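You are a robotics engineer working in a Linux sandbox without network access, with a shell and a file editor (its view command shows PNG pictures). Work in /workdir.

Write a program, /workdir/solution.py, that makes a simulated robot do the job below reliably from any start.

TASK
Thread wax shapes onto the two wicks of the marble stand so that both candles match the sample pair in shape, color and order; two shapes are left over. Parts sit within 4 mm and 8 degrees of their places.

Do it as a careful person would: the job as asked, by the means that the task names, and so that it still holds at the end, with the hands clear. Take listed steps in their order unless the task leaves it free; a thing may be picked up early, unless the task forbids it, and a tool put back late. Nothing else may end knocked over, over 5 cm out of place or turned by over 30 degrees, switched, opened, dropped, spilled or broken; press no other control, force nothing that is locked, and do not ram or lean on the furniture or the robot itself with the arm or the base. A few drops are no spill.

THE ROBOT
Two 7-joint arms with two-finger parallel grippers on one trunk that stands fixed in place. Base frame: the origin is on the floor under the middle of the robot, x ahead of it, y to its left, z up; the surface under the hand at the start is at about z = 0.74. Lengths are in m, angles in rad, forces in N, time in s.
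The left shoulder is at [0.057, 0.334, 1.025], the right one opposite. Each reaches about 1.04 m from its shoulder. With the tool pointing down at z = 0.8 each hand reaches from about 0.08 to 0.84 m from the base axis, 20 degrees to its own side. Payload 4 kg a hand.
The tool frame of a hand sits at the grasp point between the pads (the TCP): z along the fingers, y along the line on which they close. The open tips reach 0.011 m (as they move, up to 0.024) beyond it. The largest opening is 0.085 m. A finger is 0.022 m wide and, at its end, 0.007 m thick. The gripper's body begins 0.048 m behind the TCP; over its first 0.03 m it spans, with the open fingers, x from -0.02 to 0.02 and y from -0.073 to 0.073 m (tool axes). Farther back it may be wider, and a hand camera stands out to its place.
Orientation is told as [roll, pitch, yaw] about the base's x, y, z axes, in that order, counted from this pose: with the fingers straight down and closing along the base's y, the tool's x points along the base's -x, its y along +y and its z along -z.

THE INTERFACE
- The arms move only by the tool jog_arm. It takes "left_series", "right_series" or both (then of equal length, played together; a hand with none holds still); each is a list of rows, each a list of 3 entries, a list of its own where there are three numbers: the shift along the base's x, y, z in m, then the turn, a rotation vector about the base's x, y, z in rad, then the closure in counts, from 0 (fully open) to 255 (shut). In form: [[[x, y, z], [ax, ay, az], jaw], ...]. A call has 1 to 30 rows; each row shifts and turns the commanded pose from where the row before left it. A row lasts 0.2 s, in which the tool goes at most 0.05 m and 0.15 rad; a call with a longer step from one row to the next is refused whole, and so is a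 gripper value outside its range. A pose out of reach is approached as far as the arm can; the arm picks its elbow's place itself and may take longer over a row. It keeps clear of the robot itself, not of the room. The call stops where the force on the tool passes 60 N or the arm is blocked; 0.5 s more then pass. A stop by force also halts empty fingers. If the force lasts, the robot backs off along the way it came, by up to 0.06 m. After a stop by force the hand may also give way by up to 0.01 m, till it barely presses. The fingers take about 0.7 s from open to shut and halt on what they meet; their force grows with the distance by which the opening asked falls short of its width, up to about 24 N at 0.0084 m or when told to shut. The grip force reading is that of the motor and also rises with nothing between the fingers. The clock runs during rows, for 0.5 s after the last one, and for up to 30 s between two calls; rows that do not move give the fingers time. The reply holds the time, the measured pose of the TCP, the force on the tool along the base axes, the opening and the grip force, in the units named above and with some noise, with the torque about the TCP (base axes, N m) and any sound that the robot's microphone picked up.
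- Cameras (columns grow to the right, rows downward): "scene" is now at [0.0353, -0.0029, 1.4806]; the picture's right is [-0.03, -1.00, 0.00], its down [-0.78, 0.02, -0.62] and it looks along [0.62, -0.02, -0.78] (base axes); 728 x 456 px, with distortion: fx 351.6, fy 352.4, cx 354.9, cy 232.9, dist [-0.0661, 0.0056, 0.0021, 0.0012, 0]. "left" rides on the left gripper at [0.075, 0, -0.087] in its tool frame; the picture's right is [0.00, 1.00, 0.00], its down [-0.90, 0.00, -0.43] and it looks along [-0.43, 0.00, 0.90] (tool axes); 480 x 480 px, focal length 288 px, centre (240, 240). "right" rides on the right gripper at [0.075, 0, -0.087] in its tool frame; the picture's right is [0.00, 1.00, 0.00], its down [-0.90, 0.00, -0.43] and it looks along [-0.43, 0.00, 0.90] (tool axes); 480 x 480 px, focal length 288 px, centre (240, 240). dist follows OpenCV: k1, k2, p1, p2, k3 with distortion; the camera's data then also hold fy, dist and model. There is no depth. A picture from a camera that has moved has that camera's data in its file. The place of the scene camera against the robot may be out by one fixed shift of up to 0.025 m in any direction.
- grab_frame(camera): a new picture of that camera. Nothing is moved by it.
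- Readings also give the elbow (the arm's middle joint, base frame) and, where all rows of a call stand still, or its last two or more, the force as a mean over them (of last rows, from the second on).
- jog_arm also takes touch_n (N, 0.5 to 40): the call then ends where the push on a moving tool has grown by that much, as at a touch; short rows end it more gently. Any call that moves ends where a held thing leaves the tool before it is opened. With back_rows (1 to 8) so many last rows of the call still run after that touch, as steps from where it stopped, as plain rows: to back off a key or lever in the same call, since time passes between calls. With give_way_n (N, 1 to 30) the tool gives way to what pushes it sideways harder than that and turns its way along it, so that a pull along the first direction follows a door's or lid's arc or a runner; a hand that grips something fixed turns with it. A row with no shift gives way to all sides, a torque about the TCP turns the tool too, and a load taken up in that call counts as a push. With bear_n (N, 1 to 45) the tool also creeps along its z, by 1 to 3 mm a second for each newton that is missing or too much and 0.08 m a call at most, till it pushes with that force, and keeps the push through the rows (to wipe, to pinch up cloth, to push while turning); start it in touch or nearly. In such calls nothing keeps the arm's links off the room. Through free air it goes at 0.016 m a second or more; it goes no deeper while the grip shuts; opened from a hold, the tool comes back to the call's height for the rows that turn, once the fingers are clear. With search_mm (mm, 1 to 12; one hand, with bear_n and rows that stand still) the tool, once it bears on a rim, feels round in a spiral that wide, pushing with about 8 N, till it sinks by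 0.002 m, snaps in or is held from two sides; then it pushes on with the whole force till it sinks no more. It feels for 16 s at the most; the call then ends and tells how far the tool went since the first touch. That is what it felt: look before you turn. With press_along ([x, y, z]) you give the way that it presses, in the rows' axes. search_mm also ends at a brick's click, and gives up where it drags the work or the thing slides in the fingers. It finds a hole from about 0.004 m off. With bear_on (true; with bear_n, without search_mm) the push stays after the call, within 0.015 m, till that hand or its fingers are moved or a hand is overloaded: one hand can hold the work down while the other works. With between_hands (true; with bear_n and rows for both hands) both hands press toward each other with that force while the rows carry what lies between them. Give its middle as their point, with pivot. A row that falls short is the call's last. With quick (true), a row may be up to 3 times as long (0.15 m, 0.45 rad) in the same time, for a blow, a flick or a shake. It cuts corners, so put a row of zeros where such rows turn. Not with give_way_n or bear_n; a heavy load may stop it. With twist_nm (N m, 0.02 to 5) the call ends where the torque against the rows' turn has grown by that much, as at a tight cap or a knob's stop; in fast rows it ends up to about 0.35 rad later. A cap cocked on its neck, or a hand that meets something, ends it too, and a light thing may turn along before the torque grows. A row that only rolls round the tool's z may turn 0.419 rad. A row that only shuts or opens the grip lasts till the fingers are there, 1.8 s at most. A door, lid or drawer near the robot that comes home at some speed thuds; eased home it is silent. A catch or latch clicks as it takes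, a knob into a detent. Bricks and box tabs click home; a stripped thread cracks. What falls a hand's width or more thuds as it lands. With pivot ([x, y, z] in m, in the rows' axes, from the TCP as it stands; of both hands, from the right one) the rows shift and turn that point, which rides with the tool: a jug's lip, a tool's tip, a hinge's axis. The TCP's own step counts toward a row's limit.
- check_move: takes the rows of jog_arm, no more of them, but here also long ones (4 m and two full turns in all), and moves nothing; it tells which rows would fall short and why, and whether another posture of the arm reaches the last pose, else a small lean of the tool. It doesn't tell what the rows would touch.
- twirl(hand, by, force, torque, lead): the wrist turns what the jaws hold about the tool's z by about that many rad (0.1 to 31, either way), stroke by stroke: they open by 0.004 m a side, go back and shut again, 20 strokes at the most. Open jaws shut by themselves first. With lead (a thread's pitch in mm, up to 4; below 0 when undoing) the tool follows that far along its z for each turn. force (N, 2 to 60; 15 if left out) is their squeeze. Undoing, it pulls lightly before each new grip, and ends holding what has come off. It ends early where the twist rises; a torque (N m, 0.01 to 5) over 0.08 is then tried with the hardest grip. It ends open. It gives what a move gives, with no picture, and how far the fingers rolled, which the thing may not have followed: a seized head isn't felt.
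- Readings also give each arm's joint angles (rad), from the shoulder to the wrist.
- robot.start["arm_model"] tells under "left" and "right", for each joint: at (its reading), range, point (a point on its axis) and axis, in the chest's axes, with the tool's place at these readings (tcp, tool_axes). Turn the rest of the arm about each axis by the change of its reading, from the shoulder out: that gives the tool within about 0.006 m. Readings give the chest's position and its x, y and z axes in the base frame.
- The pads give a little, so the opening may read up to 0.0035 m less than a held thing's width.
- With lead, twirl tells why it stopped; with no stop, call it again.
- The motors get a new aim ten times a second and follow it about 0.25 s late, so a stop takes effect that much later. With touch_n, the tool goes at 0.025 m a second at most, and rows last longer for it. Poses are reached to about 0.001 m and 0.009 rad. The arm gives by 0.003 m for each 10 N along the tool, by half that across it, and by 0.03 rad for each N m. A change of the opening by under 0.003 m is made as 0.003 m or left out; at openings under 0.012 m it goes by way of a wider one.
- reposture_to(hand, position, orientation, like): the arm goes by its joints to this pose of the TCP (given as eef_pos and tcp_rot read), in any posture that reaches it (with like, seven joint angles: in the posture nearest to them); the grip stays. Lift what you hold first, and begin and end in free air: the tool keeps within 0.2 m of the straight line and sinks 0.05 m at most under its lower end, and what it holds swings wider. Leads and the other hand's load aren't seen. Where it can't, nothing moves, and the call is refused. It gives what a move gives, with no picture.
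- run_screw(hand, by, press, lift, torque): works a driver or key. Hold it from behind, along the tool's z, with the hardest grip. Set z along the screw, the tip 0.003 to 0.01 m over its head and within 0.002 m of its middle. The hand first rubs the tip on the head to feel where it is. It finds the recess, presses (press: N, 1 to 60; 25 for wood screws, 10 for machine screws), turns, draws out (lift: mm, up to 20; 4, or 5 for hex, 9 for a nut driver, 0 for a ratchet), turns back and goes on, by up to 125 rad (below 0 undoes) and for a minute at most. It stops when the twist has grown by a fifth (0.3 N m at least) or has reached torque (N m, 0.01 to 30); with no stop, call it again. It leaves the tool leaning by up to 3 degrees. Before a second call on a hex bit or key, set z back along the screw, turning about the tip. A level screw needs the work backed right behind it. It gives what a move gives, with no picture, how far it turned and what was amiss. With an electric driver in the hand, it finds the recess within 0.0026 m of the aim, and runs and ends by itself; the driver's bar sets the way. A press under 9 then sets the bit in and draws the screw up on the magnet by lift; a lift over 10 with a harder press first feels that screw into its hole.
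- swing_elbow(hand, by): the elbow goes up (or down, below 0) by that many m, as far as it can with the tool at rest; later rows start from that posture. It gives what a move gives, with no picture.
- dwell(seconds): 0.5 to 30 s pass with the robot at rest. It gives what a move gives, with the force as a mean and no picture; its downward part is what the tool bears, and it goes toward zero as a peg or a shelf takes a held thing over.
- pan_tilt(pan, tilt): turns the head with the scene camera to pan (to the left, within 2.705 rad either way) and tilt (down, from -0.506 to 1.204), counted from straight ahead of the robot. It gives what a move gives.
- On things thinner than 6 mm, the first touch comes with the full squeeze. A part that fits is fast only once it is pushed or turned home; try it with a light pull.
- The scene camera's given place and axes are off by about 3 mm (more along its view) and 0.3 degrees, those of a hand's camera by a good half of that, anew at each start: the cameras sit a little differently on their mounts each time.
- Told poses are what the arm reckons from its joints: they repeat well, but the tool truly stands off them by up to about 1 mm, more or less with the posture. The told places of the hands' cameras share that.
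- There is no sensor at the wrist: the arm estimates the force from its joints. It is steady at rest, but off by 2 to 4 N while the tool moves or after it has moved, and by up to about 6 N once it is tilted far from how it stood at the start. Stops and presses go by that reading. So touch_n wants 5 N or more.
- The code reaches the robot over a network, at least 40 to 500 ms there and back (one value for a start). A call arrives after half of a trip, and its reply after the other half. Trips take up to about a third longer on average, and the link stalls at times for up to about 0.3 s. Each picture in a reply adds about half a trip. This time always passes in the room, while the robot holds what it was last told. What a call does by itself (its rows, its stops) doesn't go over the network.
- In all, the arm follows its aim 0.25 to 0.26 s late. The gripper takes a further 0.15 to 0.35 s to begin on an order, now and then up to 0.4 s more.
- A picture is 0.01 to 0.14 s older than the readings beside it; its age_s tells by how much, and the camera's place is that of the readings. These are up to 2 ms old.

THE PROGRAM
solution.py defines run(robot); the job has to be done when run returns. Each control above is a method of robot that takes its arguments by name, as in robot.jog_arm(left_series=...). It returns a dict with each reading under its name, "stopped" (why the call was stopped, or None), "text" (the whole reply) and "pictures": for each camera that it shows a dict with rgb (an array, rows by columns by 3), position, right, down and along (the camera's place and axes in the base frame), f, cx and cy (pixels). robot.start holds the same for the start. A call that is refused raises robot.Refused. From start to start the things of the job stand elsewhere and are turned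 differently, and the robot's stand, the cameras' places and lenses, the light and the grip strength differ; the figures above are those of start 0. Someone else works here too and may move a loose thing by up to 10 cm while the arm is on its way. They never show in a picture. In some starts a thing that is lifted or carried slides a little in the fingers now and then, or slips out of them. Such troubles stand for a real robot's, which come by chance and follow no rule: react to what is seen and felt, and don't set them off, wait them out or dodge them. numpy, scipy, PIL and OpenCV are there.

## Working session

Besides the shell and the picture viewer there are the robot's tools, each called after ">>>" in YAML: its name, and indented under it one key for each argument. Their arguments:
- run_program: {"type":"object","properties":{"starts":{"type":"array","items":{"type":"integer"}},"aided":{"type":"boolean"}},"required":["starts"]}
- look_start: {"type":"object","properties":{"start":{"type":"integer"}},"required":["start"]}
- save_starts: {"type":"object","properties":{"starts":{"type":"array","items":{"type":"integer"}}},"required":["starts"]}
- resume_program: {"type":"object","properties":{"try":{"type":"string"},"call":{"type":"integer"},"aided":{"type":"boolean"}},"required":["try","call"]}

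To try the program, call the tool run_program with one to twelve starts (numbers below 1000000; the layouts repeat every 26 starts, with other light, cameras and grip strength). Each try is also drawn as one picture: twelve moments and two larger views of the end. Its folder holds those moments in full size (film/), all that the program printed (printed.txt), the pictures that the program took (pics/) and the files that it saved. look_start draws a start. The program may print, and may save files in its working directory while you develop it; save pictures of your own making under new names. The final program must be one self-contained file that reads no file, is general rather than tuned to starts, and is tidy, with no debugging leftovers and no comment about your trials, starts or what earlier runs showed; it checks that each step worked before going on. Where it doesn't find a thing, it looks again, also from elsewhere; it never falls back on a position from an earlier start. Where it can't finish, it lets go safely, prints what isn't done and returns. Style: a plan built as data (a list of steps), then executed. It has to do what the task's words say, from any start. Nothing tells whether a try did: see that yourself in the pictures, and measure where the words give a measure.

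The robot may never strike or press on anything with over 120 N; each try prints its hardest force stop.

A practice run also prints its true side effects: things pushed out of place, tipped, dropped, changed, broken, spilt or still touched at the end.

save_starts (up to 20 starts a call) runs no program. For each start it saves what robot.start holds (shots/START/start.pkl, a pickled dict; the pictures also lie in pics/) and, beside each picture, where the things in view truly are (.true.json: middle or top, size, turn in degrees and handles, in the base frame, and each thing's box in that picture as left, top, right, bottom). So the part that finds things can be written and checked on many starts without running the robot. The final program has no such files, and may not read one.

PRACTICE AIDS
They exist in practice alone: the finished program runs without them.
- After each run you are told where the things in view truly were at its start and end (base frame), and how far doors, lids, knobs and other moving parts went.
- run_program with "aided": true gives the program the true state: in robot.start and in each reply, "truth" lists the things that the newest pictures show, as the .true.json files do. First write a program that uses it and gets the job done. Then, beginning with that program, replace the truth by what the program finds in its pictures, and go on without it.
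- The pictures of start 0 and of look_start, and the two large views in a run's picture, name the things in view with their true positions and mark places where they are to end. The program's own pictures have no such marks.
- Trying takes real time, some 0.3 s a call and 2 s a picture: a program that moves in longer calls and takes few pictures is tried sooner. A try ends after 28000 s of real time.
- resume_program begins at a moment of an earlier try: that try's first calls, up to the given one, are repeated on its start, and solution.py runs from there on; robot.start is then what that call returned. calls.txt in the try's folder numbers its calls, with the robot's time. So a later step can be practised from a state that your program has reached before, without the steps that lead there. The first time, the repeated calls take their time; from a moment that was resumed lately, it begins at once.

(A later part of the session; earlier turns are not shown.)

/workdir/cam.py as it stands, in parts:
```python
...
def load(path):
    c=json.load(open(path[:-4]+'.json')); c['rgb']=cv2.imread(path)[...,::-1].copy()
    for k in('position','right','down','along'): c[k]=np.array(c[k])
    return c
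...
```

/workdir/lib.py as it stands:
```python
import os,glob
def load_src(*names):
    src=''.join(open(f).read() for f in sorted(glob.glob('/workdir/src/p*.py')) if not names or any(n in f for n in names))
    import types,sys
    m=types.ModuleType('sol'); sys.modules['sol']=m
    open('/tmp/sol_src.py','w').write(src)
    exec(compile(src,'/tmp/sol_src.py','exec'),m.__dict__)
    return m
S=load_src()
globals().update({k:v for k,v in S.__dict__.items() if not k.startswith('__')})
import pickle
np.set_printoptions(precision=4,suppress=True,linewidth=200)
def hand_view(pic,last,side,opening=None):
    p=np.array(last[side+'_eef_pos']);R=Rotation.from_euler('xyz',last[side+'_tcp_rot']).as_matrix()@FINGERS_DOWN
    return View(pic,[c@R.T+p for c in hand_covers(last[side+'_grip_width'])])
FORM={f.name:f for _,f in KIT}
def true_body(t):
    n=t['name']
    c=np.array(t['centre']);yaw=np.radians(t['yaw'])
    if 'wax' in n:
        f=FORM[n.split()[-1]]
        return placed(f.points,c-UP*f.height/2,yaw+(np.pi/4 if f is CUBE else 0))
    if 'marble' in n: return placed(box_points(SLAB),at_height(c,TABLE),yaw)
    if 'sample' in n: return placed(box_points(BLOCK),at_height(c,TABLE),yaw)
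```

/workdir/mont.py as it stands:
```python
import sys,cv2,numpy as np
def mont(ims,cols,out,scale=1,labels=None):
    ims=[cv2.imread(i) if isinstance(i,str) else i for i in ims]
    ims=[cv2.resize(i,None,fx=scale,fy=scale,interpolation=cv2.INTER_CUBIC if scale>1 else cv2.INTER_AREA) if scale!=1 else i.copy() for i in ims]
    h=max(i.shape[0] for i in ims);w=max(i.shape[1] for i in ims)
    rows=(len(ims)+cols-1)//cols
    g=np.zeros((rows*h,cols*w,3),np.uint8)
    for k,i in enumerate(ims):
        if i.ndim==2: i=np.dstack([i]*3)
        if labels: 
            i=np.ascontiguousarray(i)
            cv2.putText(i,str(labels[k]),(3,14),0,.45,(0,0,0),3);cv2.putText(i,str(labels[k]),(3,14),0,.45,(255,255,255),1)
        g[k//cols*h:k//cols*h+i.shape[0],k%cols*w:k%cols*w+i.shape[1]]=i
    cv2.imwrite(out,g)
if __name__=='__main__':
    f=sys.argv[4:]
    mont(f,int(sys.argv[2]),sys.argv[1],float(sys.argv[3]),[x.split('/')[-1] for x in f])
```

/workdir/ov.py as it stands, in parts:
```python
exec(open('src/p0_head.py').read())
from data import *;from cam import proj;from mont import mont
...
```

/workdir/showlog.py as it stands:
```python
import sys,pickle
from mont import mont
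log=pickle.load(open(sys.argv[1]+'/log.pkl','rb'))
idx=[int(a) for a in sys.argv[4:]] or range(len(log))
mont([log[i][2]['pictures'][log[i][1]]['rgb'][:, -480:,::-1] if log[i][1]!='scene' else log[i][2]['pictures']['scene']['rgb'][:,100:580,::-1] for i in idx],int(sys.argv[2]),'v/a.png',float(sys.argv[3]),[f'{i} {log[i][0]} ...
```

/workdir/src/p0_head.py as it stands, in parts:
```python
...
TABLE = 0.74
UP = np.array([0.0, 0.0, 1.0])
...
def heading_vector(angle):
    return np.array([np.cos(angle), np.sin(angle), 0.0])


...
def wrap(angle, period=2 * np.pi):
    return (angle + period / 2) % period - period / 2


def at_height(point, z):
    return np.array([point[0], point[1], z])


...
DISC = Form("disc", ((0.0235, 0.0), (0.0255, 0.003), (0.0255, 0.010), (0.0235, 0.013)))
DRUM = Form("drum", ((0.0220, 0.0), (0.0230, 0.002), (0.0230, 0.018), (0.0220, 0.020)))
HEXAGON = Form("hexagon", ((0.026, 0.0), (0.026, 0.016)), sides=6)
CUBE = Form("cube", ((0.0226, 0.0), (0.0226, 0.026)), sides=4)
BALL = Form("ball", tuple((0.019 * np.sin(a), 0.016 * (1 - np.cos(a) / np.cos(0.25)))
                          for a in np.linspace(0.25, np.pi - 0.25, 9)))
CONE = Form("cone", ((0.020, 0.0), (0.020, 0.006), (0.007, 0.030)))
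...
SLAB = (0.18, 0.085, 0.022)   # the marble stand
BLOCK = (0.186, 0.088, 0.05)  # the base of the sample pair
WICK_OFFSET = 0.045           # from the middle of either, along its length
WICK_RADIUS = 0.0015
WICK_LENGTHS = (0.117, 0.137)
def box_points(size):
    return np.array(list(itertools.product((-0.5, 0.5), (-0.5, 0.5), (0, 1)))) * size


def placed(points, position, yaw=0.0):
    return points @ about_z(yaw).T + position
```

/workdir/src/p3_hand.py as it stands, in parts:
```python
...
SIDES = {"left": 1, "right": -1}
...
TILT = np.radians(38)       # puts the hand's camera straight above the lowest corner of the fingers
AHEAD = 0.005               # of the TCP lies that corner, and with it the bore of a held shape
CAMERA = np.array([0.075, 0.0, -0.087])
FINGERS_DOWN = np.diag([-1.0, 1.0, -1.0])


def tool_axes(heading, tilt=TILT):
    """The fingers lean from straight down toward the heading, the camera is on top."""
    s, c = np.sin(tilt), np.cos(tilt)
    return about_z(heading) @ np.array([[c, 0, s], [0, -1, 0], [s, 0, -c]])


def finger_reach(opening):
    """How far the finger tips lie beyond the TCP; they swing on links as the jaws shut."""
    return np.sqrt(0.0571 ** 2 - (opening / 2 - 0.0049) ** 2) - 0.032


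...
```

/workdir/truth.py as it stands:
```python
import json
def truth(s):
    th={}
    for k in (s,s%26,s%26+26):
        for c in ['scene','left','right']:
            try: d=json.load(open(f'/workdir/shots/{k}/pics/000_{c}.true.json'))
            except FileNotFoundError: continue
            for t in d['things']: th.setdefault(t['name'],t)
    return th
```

View /workdir/v/a.png

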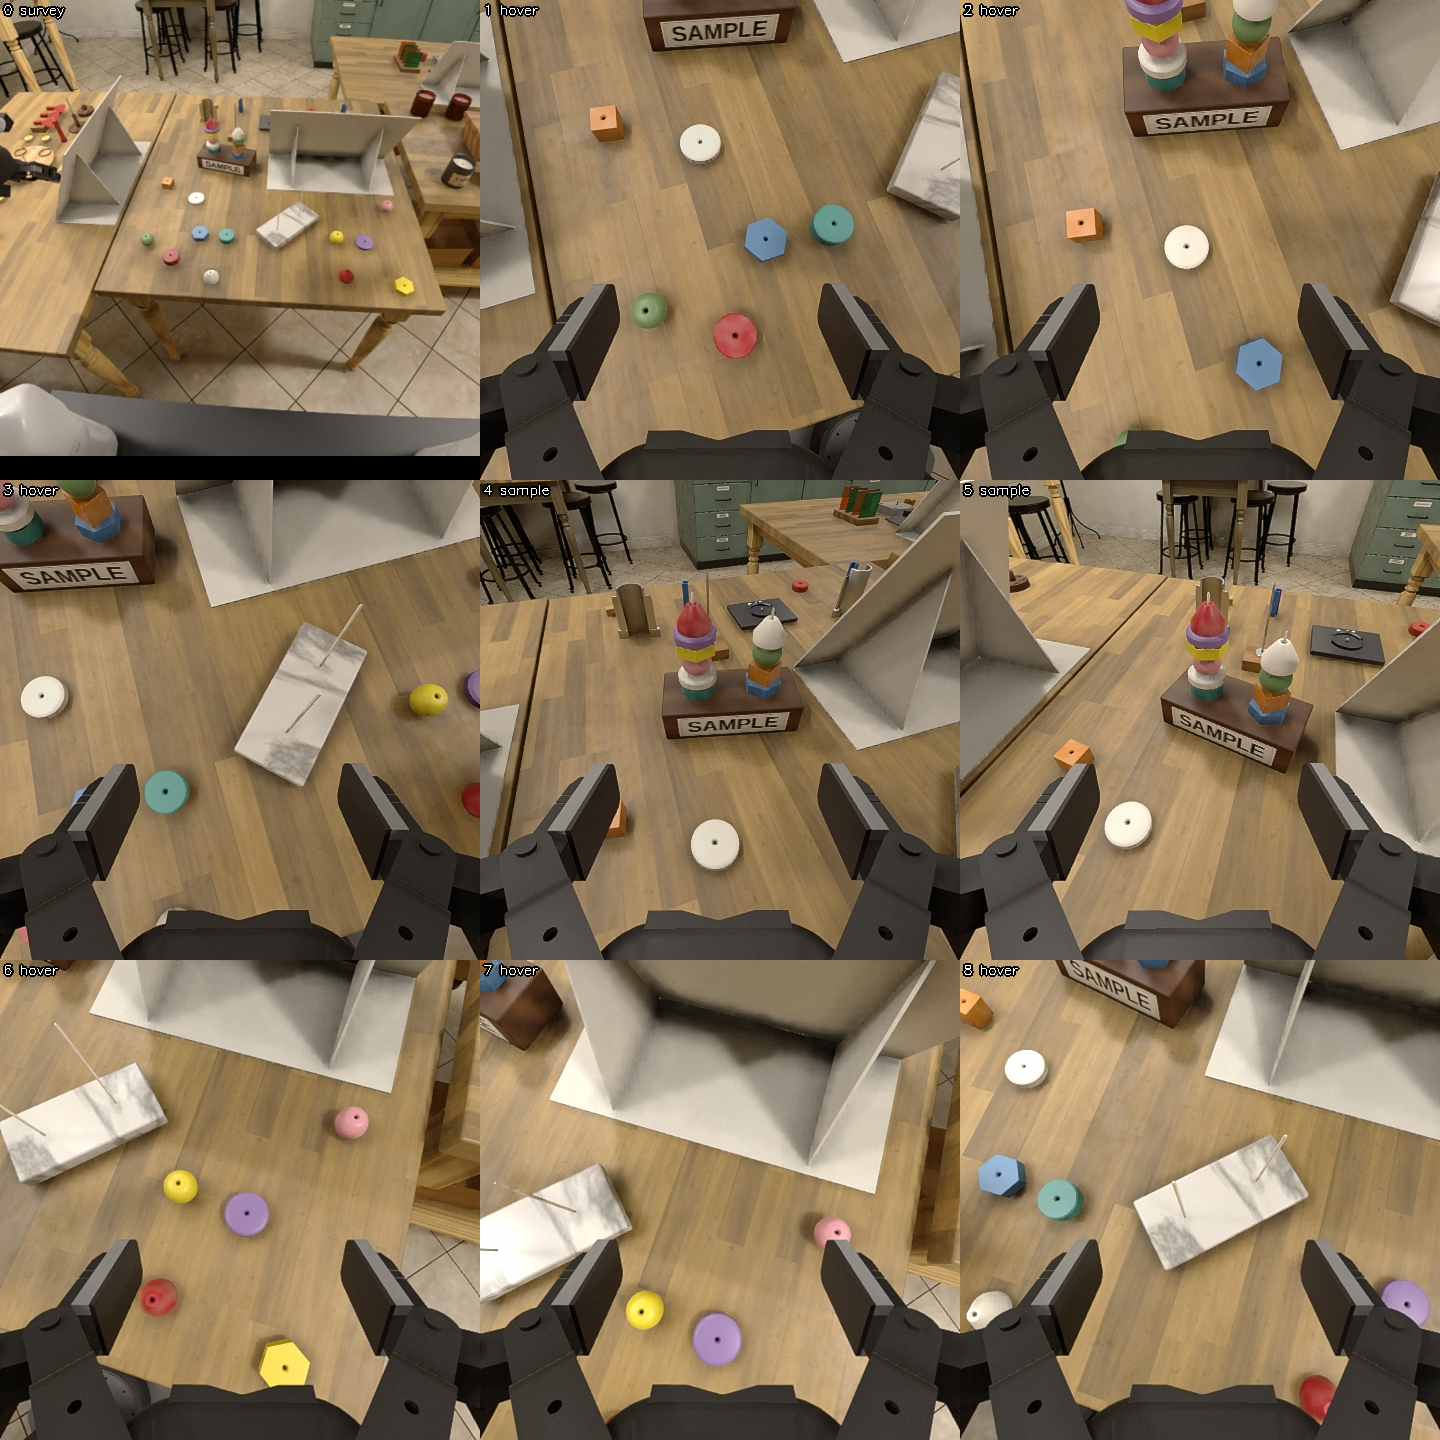

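```bash
cd /workdir && python - <<'E'
import pickle
log=pickle.load(open('runs/006_start0/log.pkl','rb'))
print([(i,l[0],l[1]) for i,l in enumerate(log)])
E
python showlog.py runs/006_start0 4 0.8 0 1 2 3 4 5 6 7 8 9 10 11 12 13 14 15
```

```text
[(0, 'touch', 'left'), (1, 'gripped', 'left'), (2, 'behind', 'left'), (3, 'over', 'left'), (4, 'thread', 'left'), (5, 'thread', 'left'), (6, 'thread', 'left'), (7, 'thread', 'left'), (8, 'thread', 'left'), (9, 'thread', 'left'), (10, 'seated', 'scene'), (11, 'open', 'left'), (12, 'up', 'left'), (13, 'gripped', 'left'), (14, 'behind', 'left'), (15, 'over', 'left'), (16, 'thread', 'left'), (17, 'thread', 'left'), (18, 'thread', 'left'), (19, 'thread', 'left'), (20, 'thread', 'left'), (21, 'seated', 'scene'), (22, 'open', 'left'), (23, 'up', 'left'), (24, 'gripped', 'left'), (25, 'behind', 'left'), (26, 'over', 'left'), (27, 'thread', 'left'), (28, 'thread', 'left'), (29, 'thread', 'left'), (30, 'thread', 'left'), (31, 'thread', 'left'), (32, 'seated', 'scene'), (33, 'open', 'left'), (34, 'up', 'left'), (35, 'gripped', 'left'), (36, 'behind', 'left'), (37, 'over', 'left'), (38, 'thread', 'left'), (39, 'thread', 'left'), (40, 'thread', 'left'), (41, 'thread', 'left'), (42, 'thread', 'left'), (43, 'seated', 'scene'), (44, 'open', 'left'), (45, 'up', 'left'), (46, 'end', 'left')]
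```

View /workdir/v/a.png

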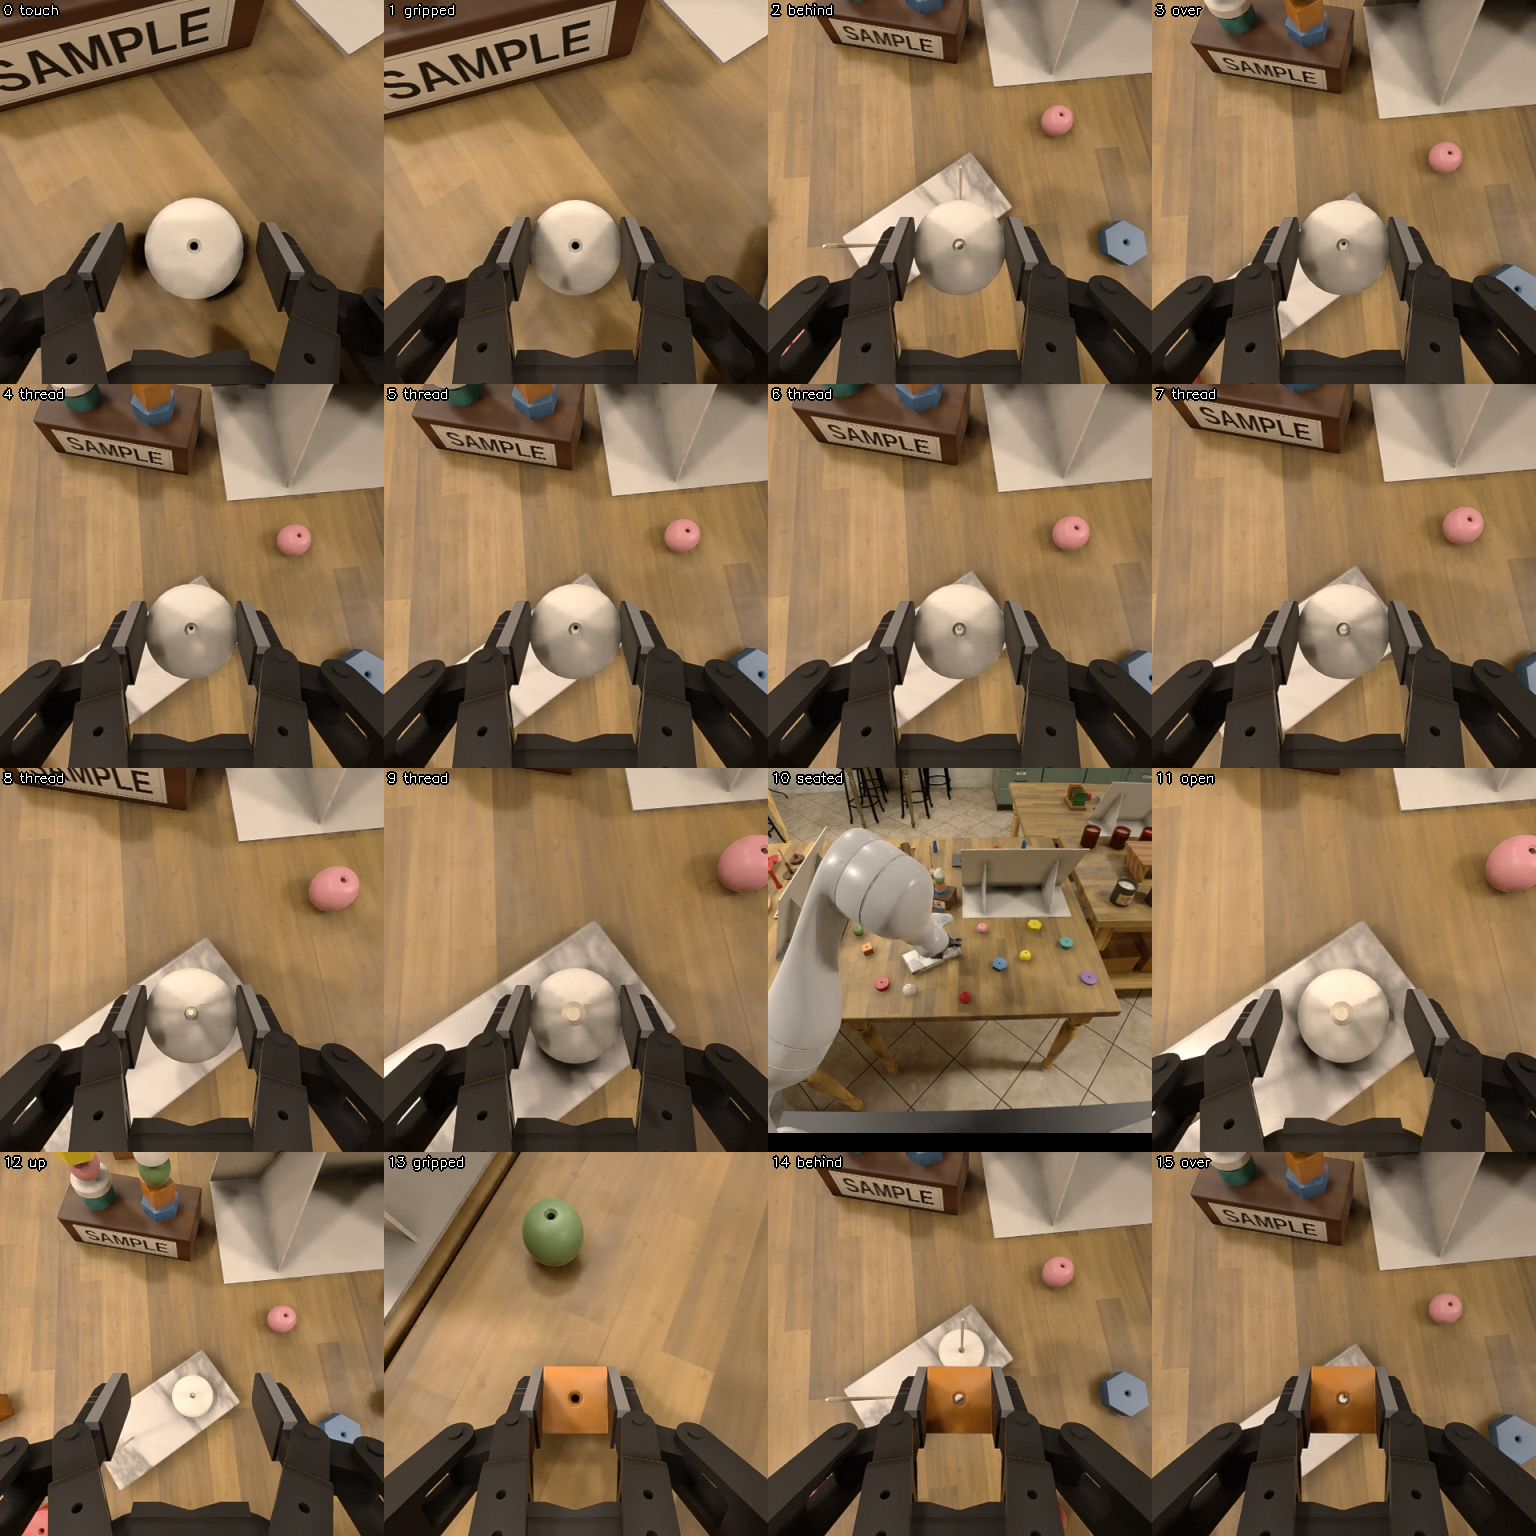

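```bash
cd /workdir && python - <<'E'
import pickle,json
st=pickle.load(open('shots/0/start.pkl','rb'))
print(st.keys())
print(json.dumps(st['arm_model']['left'],default=str)[:1500])
from truth import truth
for n,t in truth(0).items(): print(n,{k:v for k,v in t.items() if k not in('name','box')})
for s in range(26):
    T=truth(s); print(s,sum('wax' in n for n in T),[ (n[:14],t['centre'][:2],t['size'],t['yaw']) for n,t in T.items() if 'leaflet' in n and t['centre'][0]<1.1])
E
tail -5 runs/006_start0/calls.txt; ls runs/006_start0
```

```text
dict_keys(['stopped', 'text', 'time', 'left_eef_pos', 'left_tcp_rot', 'left_force', 'left_wrist_torque', 'left_grip_width', 'left_grasp_force', 'left_joint angles', 'left_elbow', 'right_eef_pos', 'right_tcp_rot', 'right_force', 'right_wrist_torque', 'right_grip_width', 'right_grasp_force', 'right_joint angles', 'right_elbow', 'chest position', 'chest axes', 'head pan, tilt', 'pictures', 'arm_model'])
{"at": [-0.63652, 0.50946, -1.18368, 1.58371, 0.47787, 1.37445, 2.5426], "range": [[-3.05433, 3.05433], [-2.19911, 2.19911], [-3.05433, 3.05433], [0.03491, 2.53073], [-3.05433, 3.05433], [-2.04204, 2.04204], [-3.05433, 3.05433]], "point": [[0.06, 0.33, -0.1284], [0.0568, 0.3343, 0.0], [0.1355, 0.4004, 0.1837], [0.2153, 0.4564, 0.3702], [0.3815, 0.3363, 0.3324], [0.4672, 0.2776, 0.3116], [0.467, 0.2774, 0.1442]], "axis": [[0.0, 0.0, -1.0], [-0.5944, 0.8041, 0.0], [0.3922, 0.2899, 0.873], [0.4256, 0.7842, -0.4516], [0.8104, -0.5524, -0.1954], [0.5631, 0.8264, -0.0006], [-0.0007, -0.0003, -1.0]], "slides": [false, false, false, false, false, false, false], "tcp": [0.4669, 0.2774, 0.0021], "tool_axes": [[-1.0, -0.0008, 0.0007], [-0.0008, 1.0, -0.0003], [-0.0007, -0.0003, -1.0]]}
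marble candle stand {'centre': [0.634, 0.123, 0.819], 'size': [0.18, 0.085, 0.159], 'yaw': -61.0, 'tilt': 0, 'foot_top_z': [0.74, 0.899]}
teal wax drum {'centre': [0.672, -0.341, 0.75], 'size': [0.046, 0.046, 0.02], 'yaw': -27.0, 'tilt': 0, 'foot_top_z': [0.74, 0.76]}
white wax disc {'centre': [0.771, 0.177, 0.747], 'size': [0.051, 0.051, 0.013], 'yaw': 179.0, 'tilt': 0, 'foot_top_z': [0.74, 0.753]}
pink wax ball {'centre': [0.747, -0.05, 0.756], 'size': [0.038, 0.038, 0.032], 'yaw': 2.0, 'tilt': 0, 'foot_top_z': [0.74, 0.772]}
yellow wax hexagon {'centre': [0.765, -0.245, 0.748], 'size': [0.045, 0.052, 0.016], 'yaw': 175.0, 'tilt': 0, 'foot_top_z': [0.74, 0.756]}
purple wax disc {'centre': [0.528, -0.381, 0.747], 'size': [0.051, 0.051, 0.013], 'yaw': -20.0, 'tilt': 0, 'foot_top_z': [0.74, 0.753]}
red wax cone {'centre': [0.469, 0.014, 0.755], 'size': [0.04, 0.04, 0.03], 'yaw': -78.0, 'tilt': 0, 'foot_top_z': [0.74, 0.77]}
blue wax hexagon {'centre': [0.588, -0.1, 0.748], 'size': [0.045, 0.052, 0.016], 'yaw': 143.0, 'tilt': 0, 'foot_top_z': [0.74, 0.756]}
orange wax cube {'centre': [0.662, 0.347, 0.753], 'size': [0.045, 0.045, 0.026], 'yaw': -21.0, 'tilt': 0, 'foot_top_z': [0.74, 0.766]}
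green wax ball {'centre': [0.748, 0.398, 0.756], 'size': [0.038, 0.038, 0.032], 'yaw': -165.0, 'tilt': 0, 'foot_top_z': [0.74, 0.772]}
white wax cone {'centre': [0.5, 0.186, 0.755], 'size': [0.04, 0.04, 0.03], 'yaw': 33.0, 'tilt': 0, 'foot_top_z': [0.74, 0.77]}
red wax drum {'centre': [0.521, 0.273, 0.75], 'size': [0.046, 0.046, 0.02], 'yaw': -29.0, 'tilt': 0, 'foot_top_z': [0.74, 0.76]}
yellow wax ball {'centre': [0.616, -0.188, 0.756], 'size': [0.038, 0.038, 0.032], 'yaw': -64.0, 'tilt': 0, 'foot_top_z': [0.74, 0.772]}
pillar mold leaflet {'centre': [0.911, -0.19, 0.873], 'size': [0.42, 0.193, 0.265], 'yaw': 90.0, 'tilt': 0, 'foot_top_z': [0.74, 1.005]}
0 12 [('pillar mold le', [0.911, -0.19], [0.42, 0.193, 0.265], 90.0)]
1 12 []
2 12 []
3 12 []
4 12 []
5 12 []
6 12 [('pillar mold le', [0.911, -0.14], [0.42, 0.193, 0.265], 90.0), ('carousel leafl', [0.84, 0.621], [0.42, 0.193, 0.265], 180.0)]
7 12 [('pillar mold le', [0.911, -0.19], [0.42, 0.193, 0.265], 90.0)]
8 12 []
9 12 []
10 12 [('carousel leafl', [0.84, 0.571], [0.42, 0.193, 0.265], 180.0)]
11 12 []
12 12 [('pillar mold le', [0.911, -0.19], [0.42, 0.193, 0.265], 90.0)]
13 12 []
14 12 []
15 12 []
16 12 []
17 12 []
18 12 []
19 12 []
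20 12 []
21 11 []
22 12 []
23 12 []
24 12 []
25 12 []
119 141.6 s grab_frame
120 143.2 s jog_arm
121 143.3 s grab_frame
122 145.9 s jog_arm
123 146.0 s grab_frame
calls.txt
film
film.png
log.pkl
pics
printed.txt
solution.py
```

```bash
cd /workdir && python - <<'E'
s=open('src/p0_head.py').read()
s+='''

@dataclass(eq=False)
class Shape:
    colour: str
    form: Form
    position: np.ndarray  # the middle of its foot
    yaw: float = 0.0

    def __str__(self):
        return f"{self.colour} {self.form.name}"

    @property
    def kind(self):
        return self.colour, self.form

    @property
    def body(self):
        return placed(self.form.points, self.position, self.yaw)

    @property
    def top(self):
        return self.position + UP * self.form.height

    @property
    def column(self):
        return (*self.position[:2], self.form.radius, self.top[2])


@dataclass(eq=False)
class Base:
    """The stand or the sample's block. Its yaw points from wick 0, the short one, to wick 1."""
    size: tuple
    position: np.ndarray
    yaw: float
    stacks: tuple = field(default_factory=lambda: ([], []))  # (colour, form, yaw against the base)

    @property
    def body(self):
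        return placed(box_points(self.size), self.position, self.yaw)

    def foot(self, wick):
        along = (2 * wick - 1) * WICK_OFFSET * heading_vector(self.yaw)
        return self.position + along + UP * self.size[2]

    def tip(self, wick):
        return self.foot(wick) + UP * WICK_LENGTHS[wick]

    def seat(self, wick):
        return self.foot(wick) + UP * sum(form.height for _, form, _ in self.stacks[wick])

    def shapes(self, wick):
        heights = np.cumsum([0] + [form.height for _, form, _ in self.stacks[wick]])
        return [Shape(colour, form, self.foot(wick) + UP * height, self.yaw + turn)
                for (colour, form, turn), height in zip(self.stacks[wick], heights)]

    def wick_columns(self):
        return [(*self.tip(wick)[:2], WICK_RADIUS, self.tip(wick)[2]) for wick in (0, 1)]

    def columns(self):
        grid = itertools.product(np.linspace(-0.47, 0.47, 17), np.linspace(-0.44, 0.44, 9), [1])
        top = placed(np.array(list(grid)) * self.size, self.position, self.yaw)
        stacked = [shape.column for wick in (0, 1) for shape in self.shapes(wick)]
        return [(x, y, 0.007, z) for x, y, z in top] + stacked + self.wick_columns()
'''
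open('src/p0_head.py','w').write(s)
s=open('src/p3_hand.py').read()
s=s.replace('''FINGERS_DOWN = np.diag([-1.0, 1.0, -1.0])
''','''FINGERS_DOWN = np.diag([-1.0, 1.0, -1.0])
SHOULDER = np.array([0.057, 0.334, 1.025])
WRIST = 0.3095              # behind the TCP
HOLD = 0.0265               # height of the TCP over the foot of a held shape
CRUISE = 0.97               # height of the TCP on its ways, a held shape passes over the wicks
PLAY = 0.016                # by which the jaws open wider than a shape
''')
s+='''

def hand_spheres(opening):
    """Fingers, links, camera and wrist as rows of x, y, z and radius in the tool frame."""
    half, tip = opening / 2, finger_reach(opening)
    joints = np.array([(half + 0.002, tip - 0.005, 0.005), (half + 0.004, tip - 0.036, 0.006),
                       (half + 0.025, tip - 0.051, 0.007), (0.062, -0.08, 0.008),
                       (0.03, -0.085, 0.008)])
    finger = np.vstack([np.linspace(a, b, 5) for a, b in zip(joints, joints[1:])])
    spheres = [(x, side * y, z, r) for y, z, r in finger for x in (-0.006, 0.006) for side in (1, -1)]
    spheres += [(0, y, -0.068, 0.02) for y in (-0.02, 0, 0.02)] + [(0, 0, -0.112, 0.04)]
    spheres += [(0, 0, -z, 0.048) for z in np.linspace(0.16, WRIST, 7)]
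    return np.array(spheres + [(*CAMERA, 0.02)])


def gaps(position, axes, opening, columns):
    """How far each of the hand's spheres is beside and above each column (x, y, radius, top)."""
    spheres, columns = hand_spheres(opening), np.asarray(columns)
    centres, radii = spheres[:, :3] @ axes.T + position, spheres[:, 3:]
    distances = np.linalg.norm(centres[:, None, :2] - columns[:, :2], axis=-1)
    return distances - columns[:, 2] - radii, centres[:, 2:3] - radii - columns[:, 3]


def clearance(position, axes, opening, columns):
    return np.maximum(*gaps(position, axes, opening, columns)).min()


def lift_needed(position, axes, opening, columns, margin=0.005):
    beside, above = gaps(position, axes, opening, columns)
    return max(0.0, np.where(beside < margin, margin - above, 0).max())


def tcp_for(foot, heading):
    """Where the TCP is when the hand holds a shape that has its foot there."""
    return foot + UP * HOLD - AHEAD * heading_vector(heading)


def headings_for(form, yaw):
    """The headings at which the jaws meet a shape on its flat sides."""
    return wrap(yaw + np.linspace(0, 2 * np.pi, form.sides or 36, endpoint=False))


def strain(side, position, heading, tilt=TILT):
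    """How awkward it is for an arm to come down from its cruise to a pose; inf if out of reach."""
    shoulder = SHOULDER * (1, SIDES[side], 1)
    arm = position - shoulder
    turn = abs(wrap(heading - np.arctan2(arm[1], arm[0])))
    wrist = arm - WRIST * tool_axes(heading, tilt)[:, 2]
    near, far = (np.linalg.norm(wrist + UP * rise) for rise in (0, max(0, CRUISE - position[2])))
    if near < 0.27 or far > 0.725 or turn > np.radians(115):
        return np.inf
    return (max(0, 0.36 - near) / 0.05) ** 2 + (max(0, far - 0.66) / 0.04) ** 2 + (turn / 1.2) ** 2
'''
open('src/p3_hand.py','w').write(s)
E
cat > plan_test.py <<'E'
from lib import *
from truth import truth
SEQ=[[('blue',HEXAGON,0),('orange',CUBE,np.pi/4),('green',BALL,0),('white',CONE,0)],[('teal',DRUM,0),('white',DISC,0),('pink',BALL,0),('yellow',HEXAGON,0),('purple',DISC,0),('red',CONE,0)]]
def world(T):
    shapes=[];stand=sample=None
    for n,t in T.items():
        c=np.array(t['centre']);yaw=np.radians(t['yaw'])
        if 'wax' in n:
            f=FORM[n.split()[-1]];shapes.append(Shape(n.split()[0],f,c-UP*f.height/2,yaw+(np.pi/4 if f is CUBE else 0)))
        if 'marble' in n: stand=Base(SLAB,at_height(c,TABLE),wrap(yaw+np.pi))
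        if 'sample' in n: sample=Base(BLOCK,at_height(c,TABLE),wrap(yaw+np.pi),tuple(SEQ))
    return shapes,stand,sample
def order():
    L=[]
    for w in(0,1):
        z=0
        for it in SEQ[w]: L.append((z,w,it));z+=it[1].height
    return [(w,it) for z,w,it in sorted(L,key=lambda a:a[:2])]
if __name__=='__main__':
  for s in range(26):
    shapes,stand,sample=world(truth(s));line=[]
    for w,(col,f,turn) in order():
        sh=[x for x in shapes if x.kind==(col,f)]
        if not sh: stand.stacks[w].append((col,f,turn));continue
        sh=sh[0];cols=[x.column for x in shapes if x is not sh]+stand.columns()+(sample.columns() if sample else [])
        best={}
        for side in SIDES:
            P=[]
            for h in headings_for(f,sh.yaw):
                p=tcp_for(sh.position,h);c=clearance(p,tool_axes(h),f.width+PLAY,cols)
                P.append((strain(side,p,h)+(np.inf if c<0.002 else (max(0,0.012-c)/0.005)**2),h,c))
            Q=[]
            for h in headings_for(f,stand.yaw+turn):
                p=tcp_for(stand.seat(w),h);l=lift_needed(p,tool_axes(h),f.width+PLAY,stand.wick_columns()+[x.column for x in stand.shapes(1-w)])
                Q.append((strain(side,p,h)+l/0.015,h,l))
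            best[side]=(min(P)[0]+min(Q)[0],side,min(P),min(Q))
        b=min(best.values())
        if b[0]>2.5 or b[3][2]>0.025: line.append(f'{sh}:{b[1][0]} c{b[0]:.1f}({b[2][0]:.1f}) h{np.degrees(b[2][1]):.0f}/{np.degrees(b[3][1]):.0f} cl{b[2][2]*1e3:.0f} lift{b[3][2]*1e3:.0f}')
        shapes.remove(sh);stand.stacks[w].append((col,f,turn))
    print(s,stand.position[:2],round(np.degrees(stand.yaw)),' | '.join(line))
E
python plan_test.py
```

```text
0 [0.634 0.123] 119 orange cube:l c4.0(0.1) h24/-16 cl46 lift58
1 [ 0.659 -0.048] 135 orange cube:l c4.1(0.0) h-9/0 cl33 lift58
2 [0.582 0.031] 179 orange cube:l c4.1(0.2) h-38/-46 cl33 lift58
3 [0.636 0.007] 0 
4 [0.519 0.003] 175 orange cube:r c2.6(0.2) h66/130 cl17 lift0
5 [0.552 0.031] -103 
6 [0.708 0.106] -51 
7 [ 0.683 -0.043] 156 orange cube:l c4.2(0.0) h2/-69 cl93 lift58
8 [ 0.698 -0.075] -90 
9 [ 0.652 -0.084] -86 
10 [0.573 0.087] -22 
11 [ 0.579 -0.23 ] 89 
12 [0.625 0.008] 100 orange cube:r c3.0(2.8) h3/55 cl42 lift0
13 [ 0.73  -0.148] -96 
14 [ 0.605 -0.06 ] 68 
15 [ 0.561 -0.01 ] -91 
16 [0.652 0.028] -40 
17 [ 0.711 -0.044] 108 orange cube:l c4.2(0.3) h-52/-27 cl18 lift58
18 [0.709 0.015] 88 orange cube:l c4.3(0.4) h-37/-47 cl20 lift58
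19 [0.609 0.017] -82 blue hexagon:r c2.7(2.6) h89/38 cl17 lift1
20 [ 0.739 -0.099] -155 orange cube:r c4.2(0.0) h36/-20 cl29 lift58
21 [ 0.522 -0.034] 128 orange cube:l c4.4(0.4) h-42/-7 cl107 lift58
22 [0.639 0.063] -3 
23 [0.573 0.13 ] -92 
24 [ 0.682 -0.027] -98 
25 [0.667 0.002] -22 
```

```bash
cd /workdir && df -h . | tail -1; du -sh runs/*| head -4; ls runs/006_start0/pics | head -12; cat runs/006_start0/pics/$(ls runs/006_start0/pics | sed -n 3p); head -12 runs/006_start0/calls.txt; grep -n "stopped in" runs/006_start0/printed.txt | cut -c1-700 | head -3; python - <<'E'
import pickle
log=pickle.load(open('runs/006_start0/log.pkl','rb'))
r=log[2][2]
print(r.keys(), r['text'], r['pictures']['left'].keys(), r['truth'][:3]); print(log[2][3]['text'])
E
```

```text
/dev/vda        252G  1.8G   80G   3% /
1.2M	runs/002_start1
28M	runs/004_start0
38M	runs/005_start0
54M	runs/006_start0
000_left.json
000_left.png
000_right.json
000_right.png
000_scene.json
000_scene.png
013_left.json
013_left.png
016_left.json
016_left.png
021_left.json
021_left.png
{"position": [0.3722, -0.1078, 1.1299], "right": [-0.0004, 1.0, 0.0016], "down": [0.9026, -0.0003, 0.4306], "along": [0.4306, 0.0016, -0.9026], "f": 287.8, "cx": 240.0, "cy": 240.0, "age_s": 0.041}1 2.8 s jog_arm
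2 5.6 s jog_arm
3 8.3 s jog_arm
4 8.4 s check_move
5 8.5 s check_move
6 11.2 s jog_arm
7 12.8 s jog_arm
8 14.3 s jog_arm
9 19.8 s jog_arm
10 19.9 s grab_frame
11 21.1 s jog_arm
12 22.9 s jog_arm
10:move t 19.8 pos [0.7675 0.1806 0.7591] err [0.6 0.8 9.1] [-0.23 -0.1   0.2 ] F [-0.1, -0.5, -0.5] w 0.0716 0.2 stopped in row 25 (left hand): the force on the tool changed by as much as was asked; the commanded pose now lies on the row's line, as far along as the tool got [-0.197, 1.084, -0.496, 1.45, 0.33, 0.113, 0.354] ["stopped in row 25 (left hand): the force on the tool changed by as much as was asked; the commanded pose now lies on the row's line, as far along as the tool got"]
63:move t 75.6 pos [0.6499 0.0881 0.8345] err [0.3 0.2 8.5] [0.02 0.18 0.2 ] F [0.3, -0.3, -2.8] w 0.0319 23.8 stopped in row 10 (left hand): the force on the tool changed by as much as was asked; the commanded pose now lies on the row's line, as far along as the tool got [0.773, 0.757, 0.407, 1.819, 0.246, 0.0, -0.707] ["stopped in row 10 (left hand): the force on the tool changed by as much as was asked; the commanded pose now lies on the row's line, as far along as the tool got"]
dict_keys(['stopped', 'text', 'taken', 'truth', 'pictures']) taken dict_keys(['position', 'right', 'down', 'along', 'f', 'cx', 'cy', 'age_s', 'rgb']) [{'name': 'marble candle stand', 'centre': [0.634, 0.123, 0.819], 'size': [0.18, 0.085, 0.159], 'yaw': -61.0, 'tilt': 0, 'foot_top_z': [0.74, 0.899]}, {'name': 'teal wax drum', 'centre': [0.672, -0.341, 0.75], 'size': [0.046, 0.046, 0.02], 'yaw': -27.0, 'tilt': 0, 'foot_top_z': [0.74, 0.76]}, {'name': 'white wax disc', 'centre': [0.604, 0.09, 0.892], 'size': [0.051, 0.051, 0.013], 'yaw': -152.0, 'tilt': 0, 'foot_top_z': [0.885, 0.899]}]
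time: 27.7
left_eef_pos: [0.5993, 0.0909, 0.9116]
left_tcp_rot: [0.0, 0.665, 3.042]
left_force: [0.9, 1.1, -1.2]
left_mean force: [0.72, 0.82, -1.81]
left_wrist_torque: [-0.41, 0.24, 0.15]
left_grip_width: 0.05
left_grasp_force: 22.8
left_joint angles: [0.899, 0.539, 0.478, 1.923, 0.302, 0.126, -0.745]
left_elbow: [0.2009, 0.163, 1.3841]
right_eef_pos: [0.4002, -0.4498, 1.0501]
right_tcp_rot: [0.0, 0.0, 0.0]
right_force: [1.7, -0.9, -0.1]
right_mean force: [1.71, -0.9, -0.07]
right_wrist_torque: [0.04, 0.34, 0.14]
right_grip_width: 0.0851
right_grasp_force: 0.1
right_joint angles: [-1.295, 0.389, -1.318, 1.672, 0.382, 1.381, 3.063]
right_elbow: [0.092, -0.4812, 1.4169]
left joints allow a turn about the tool's z of: [4.712, -3.84]
chest position: [-0.0001, -0.0, 1.0246]
chest axes: [[1.0, 0.0, 0.0], [0.0, 1.0, 0.0], [0.0, 0.0, 1.0]]
head pan, tilt: [-0.031, 0.895]
```

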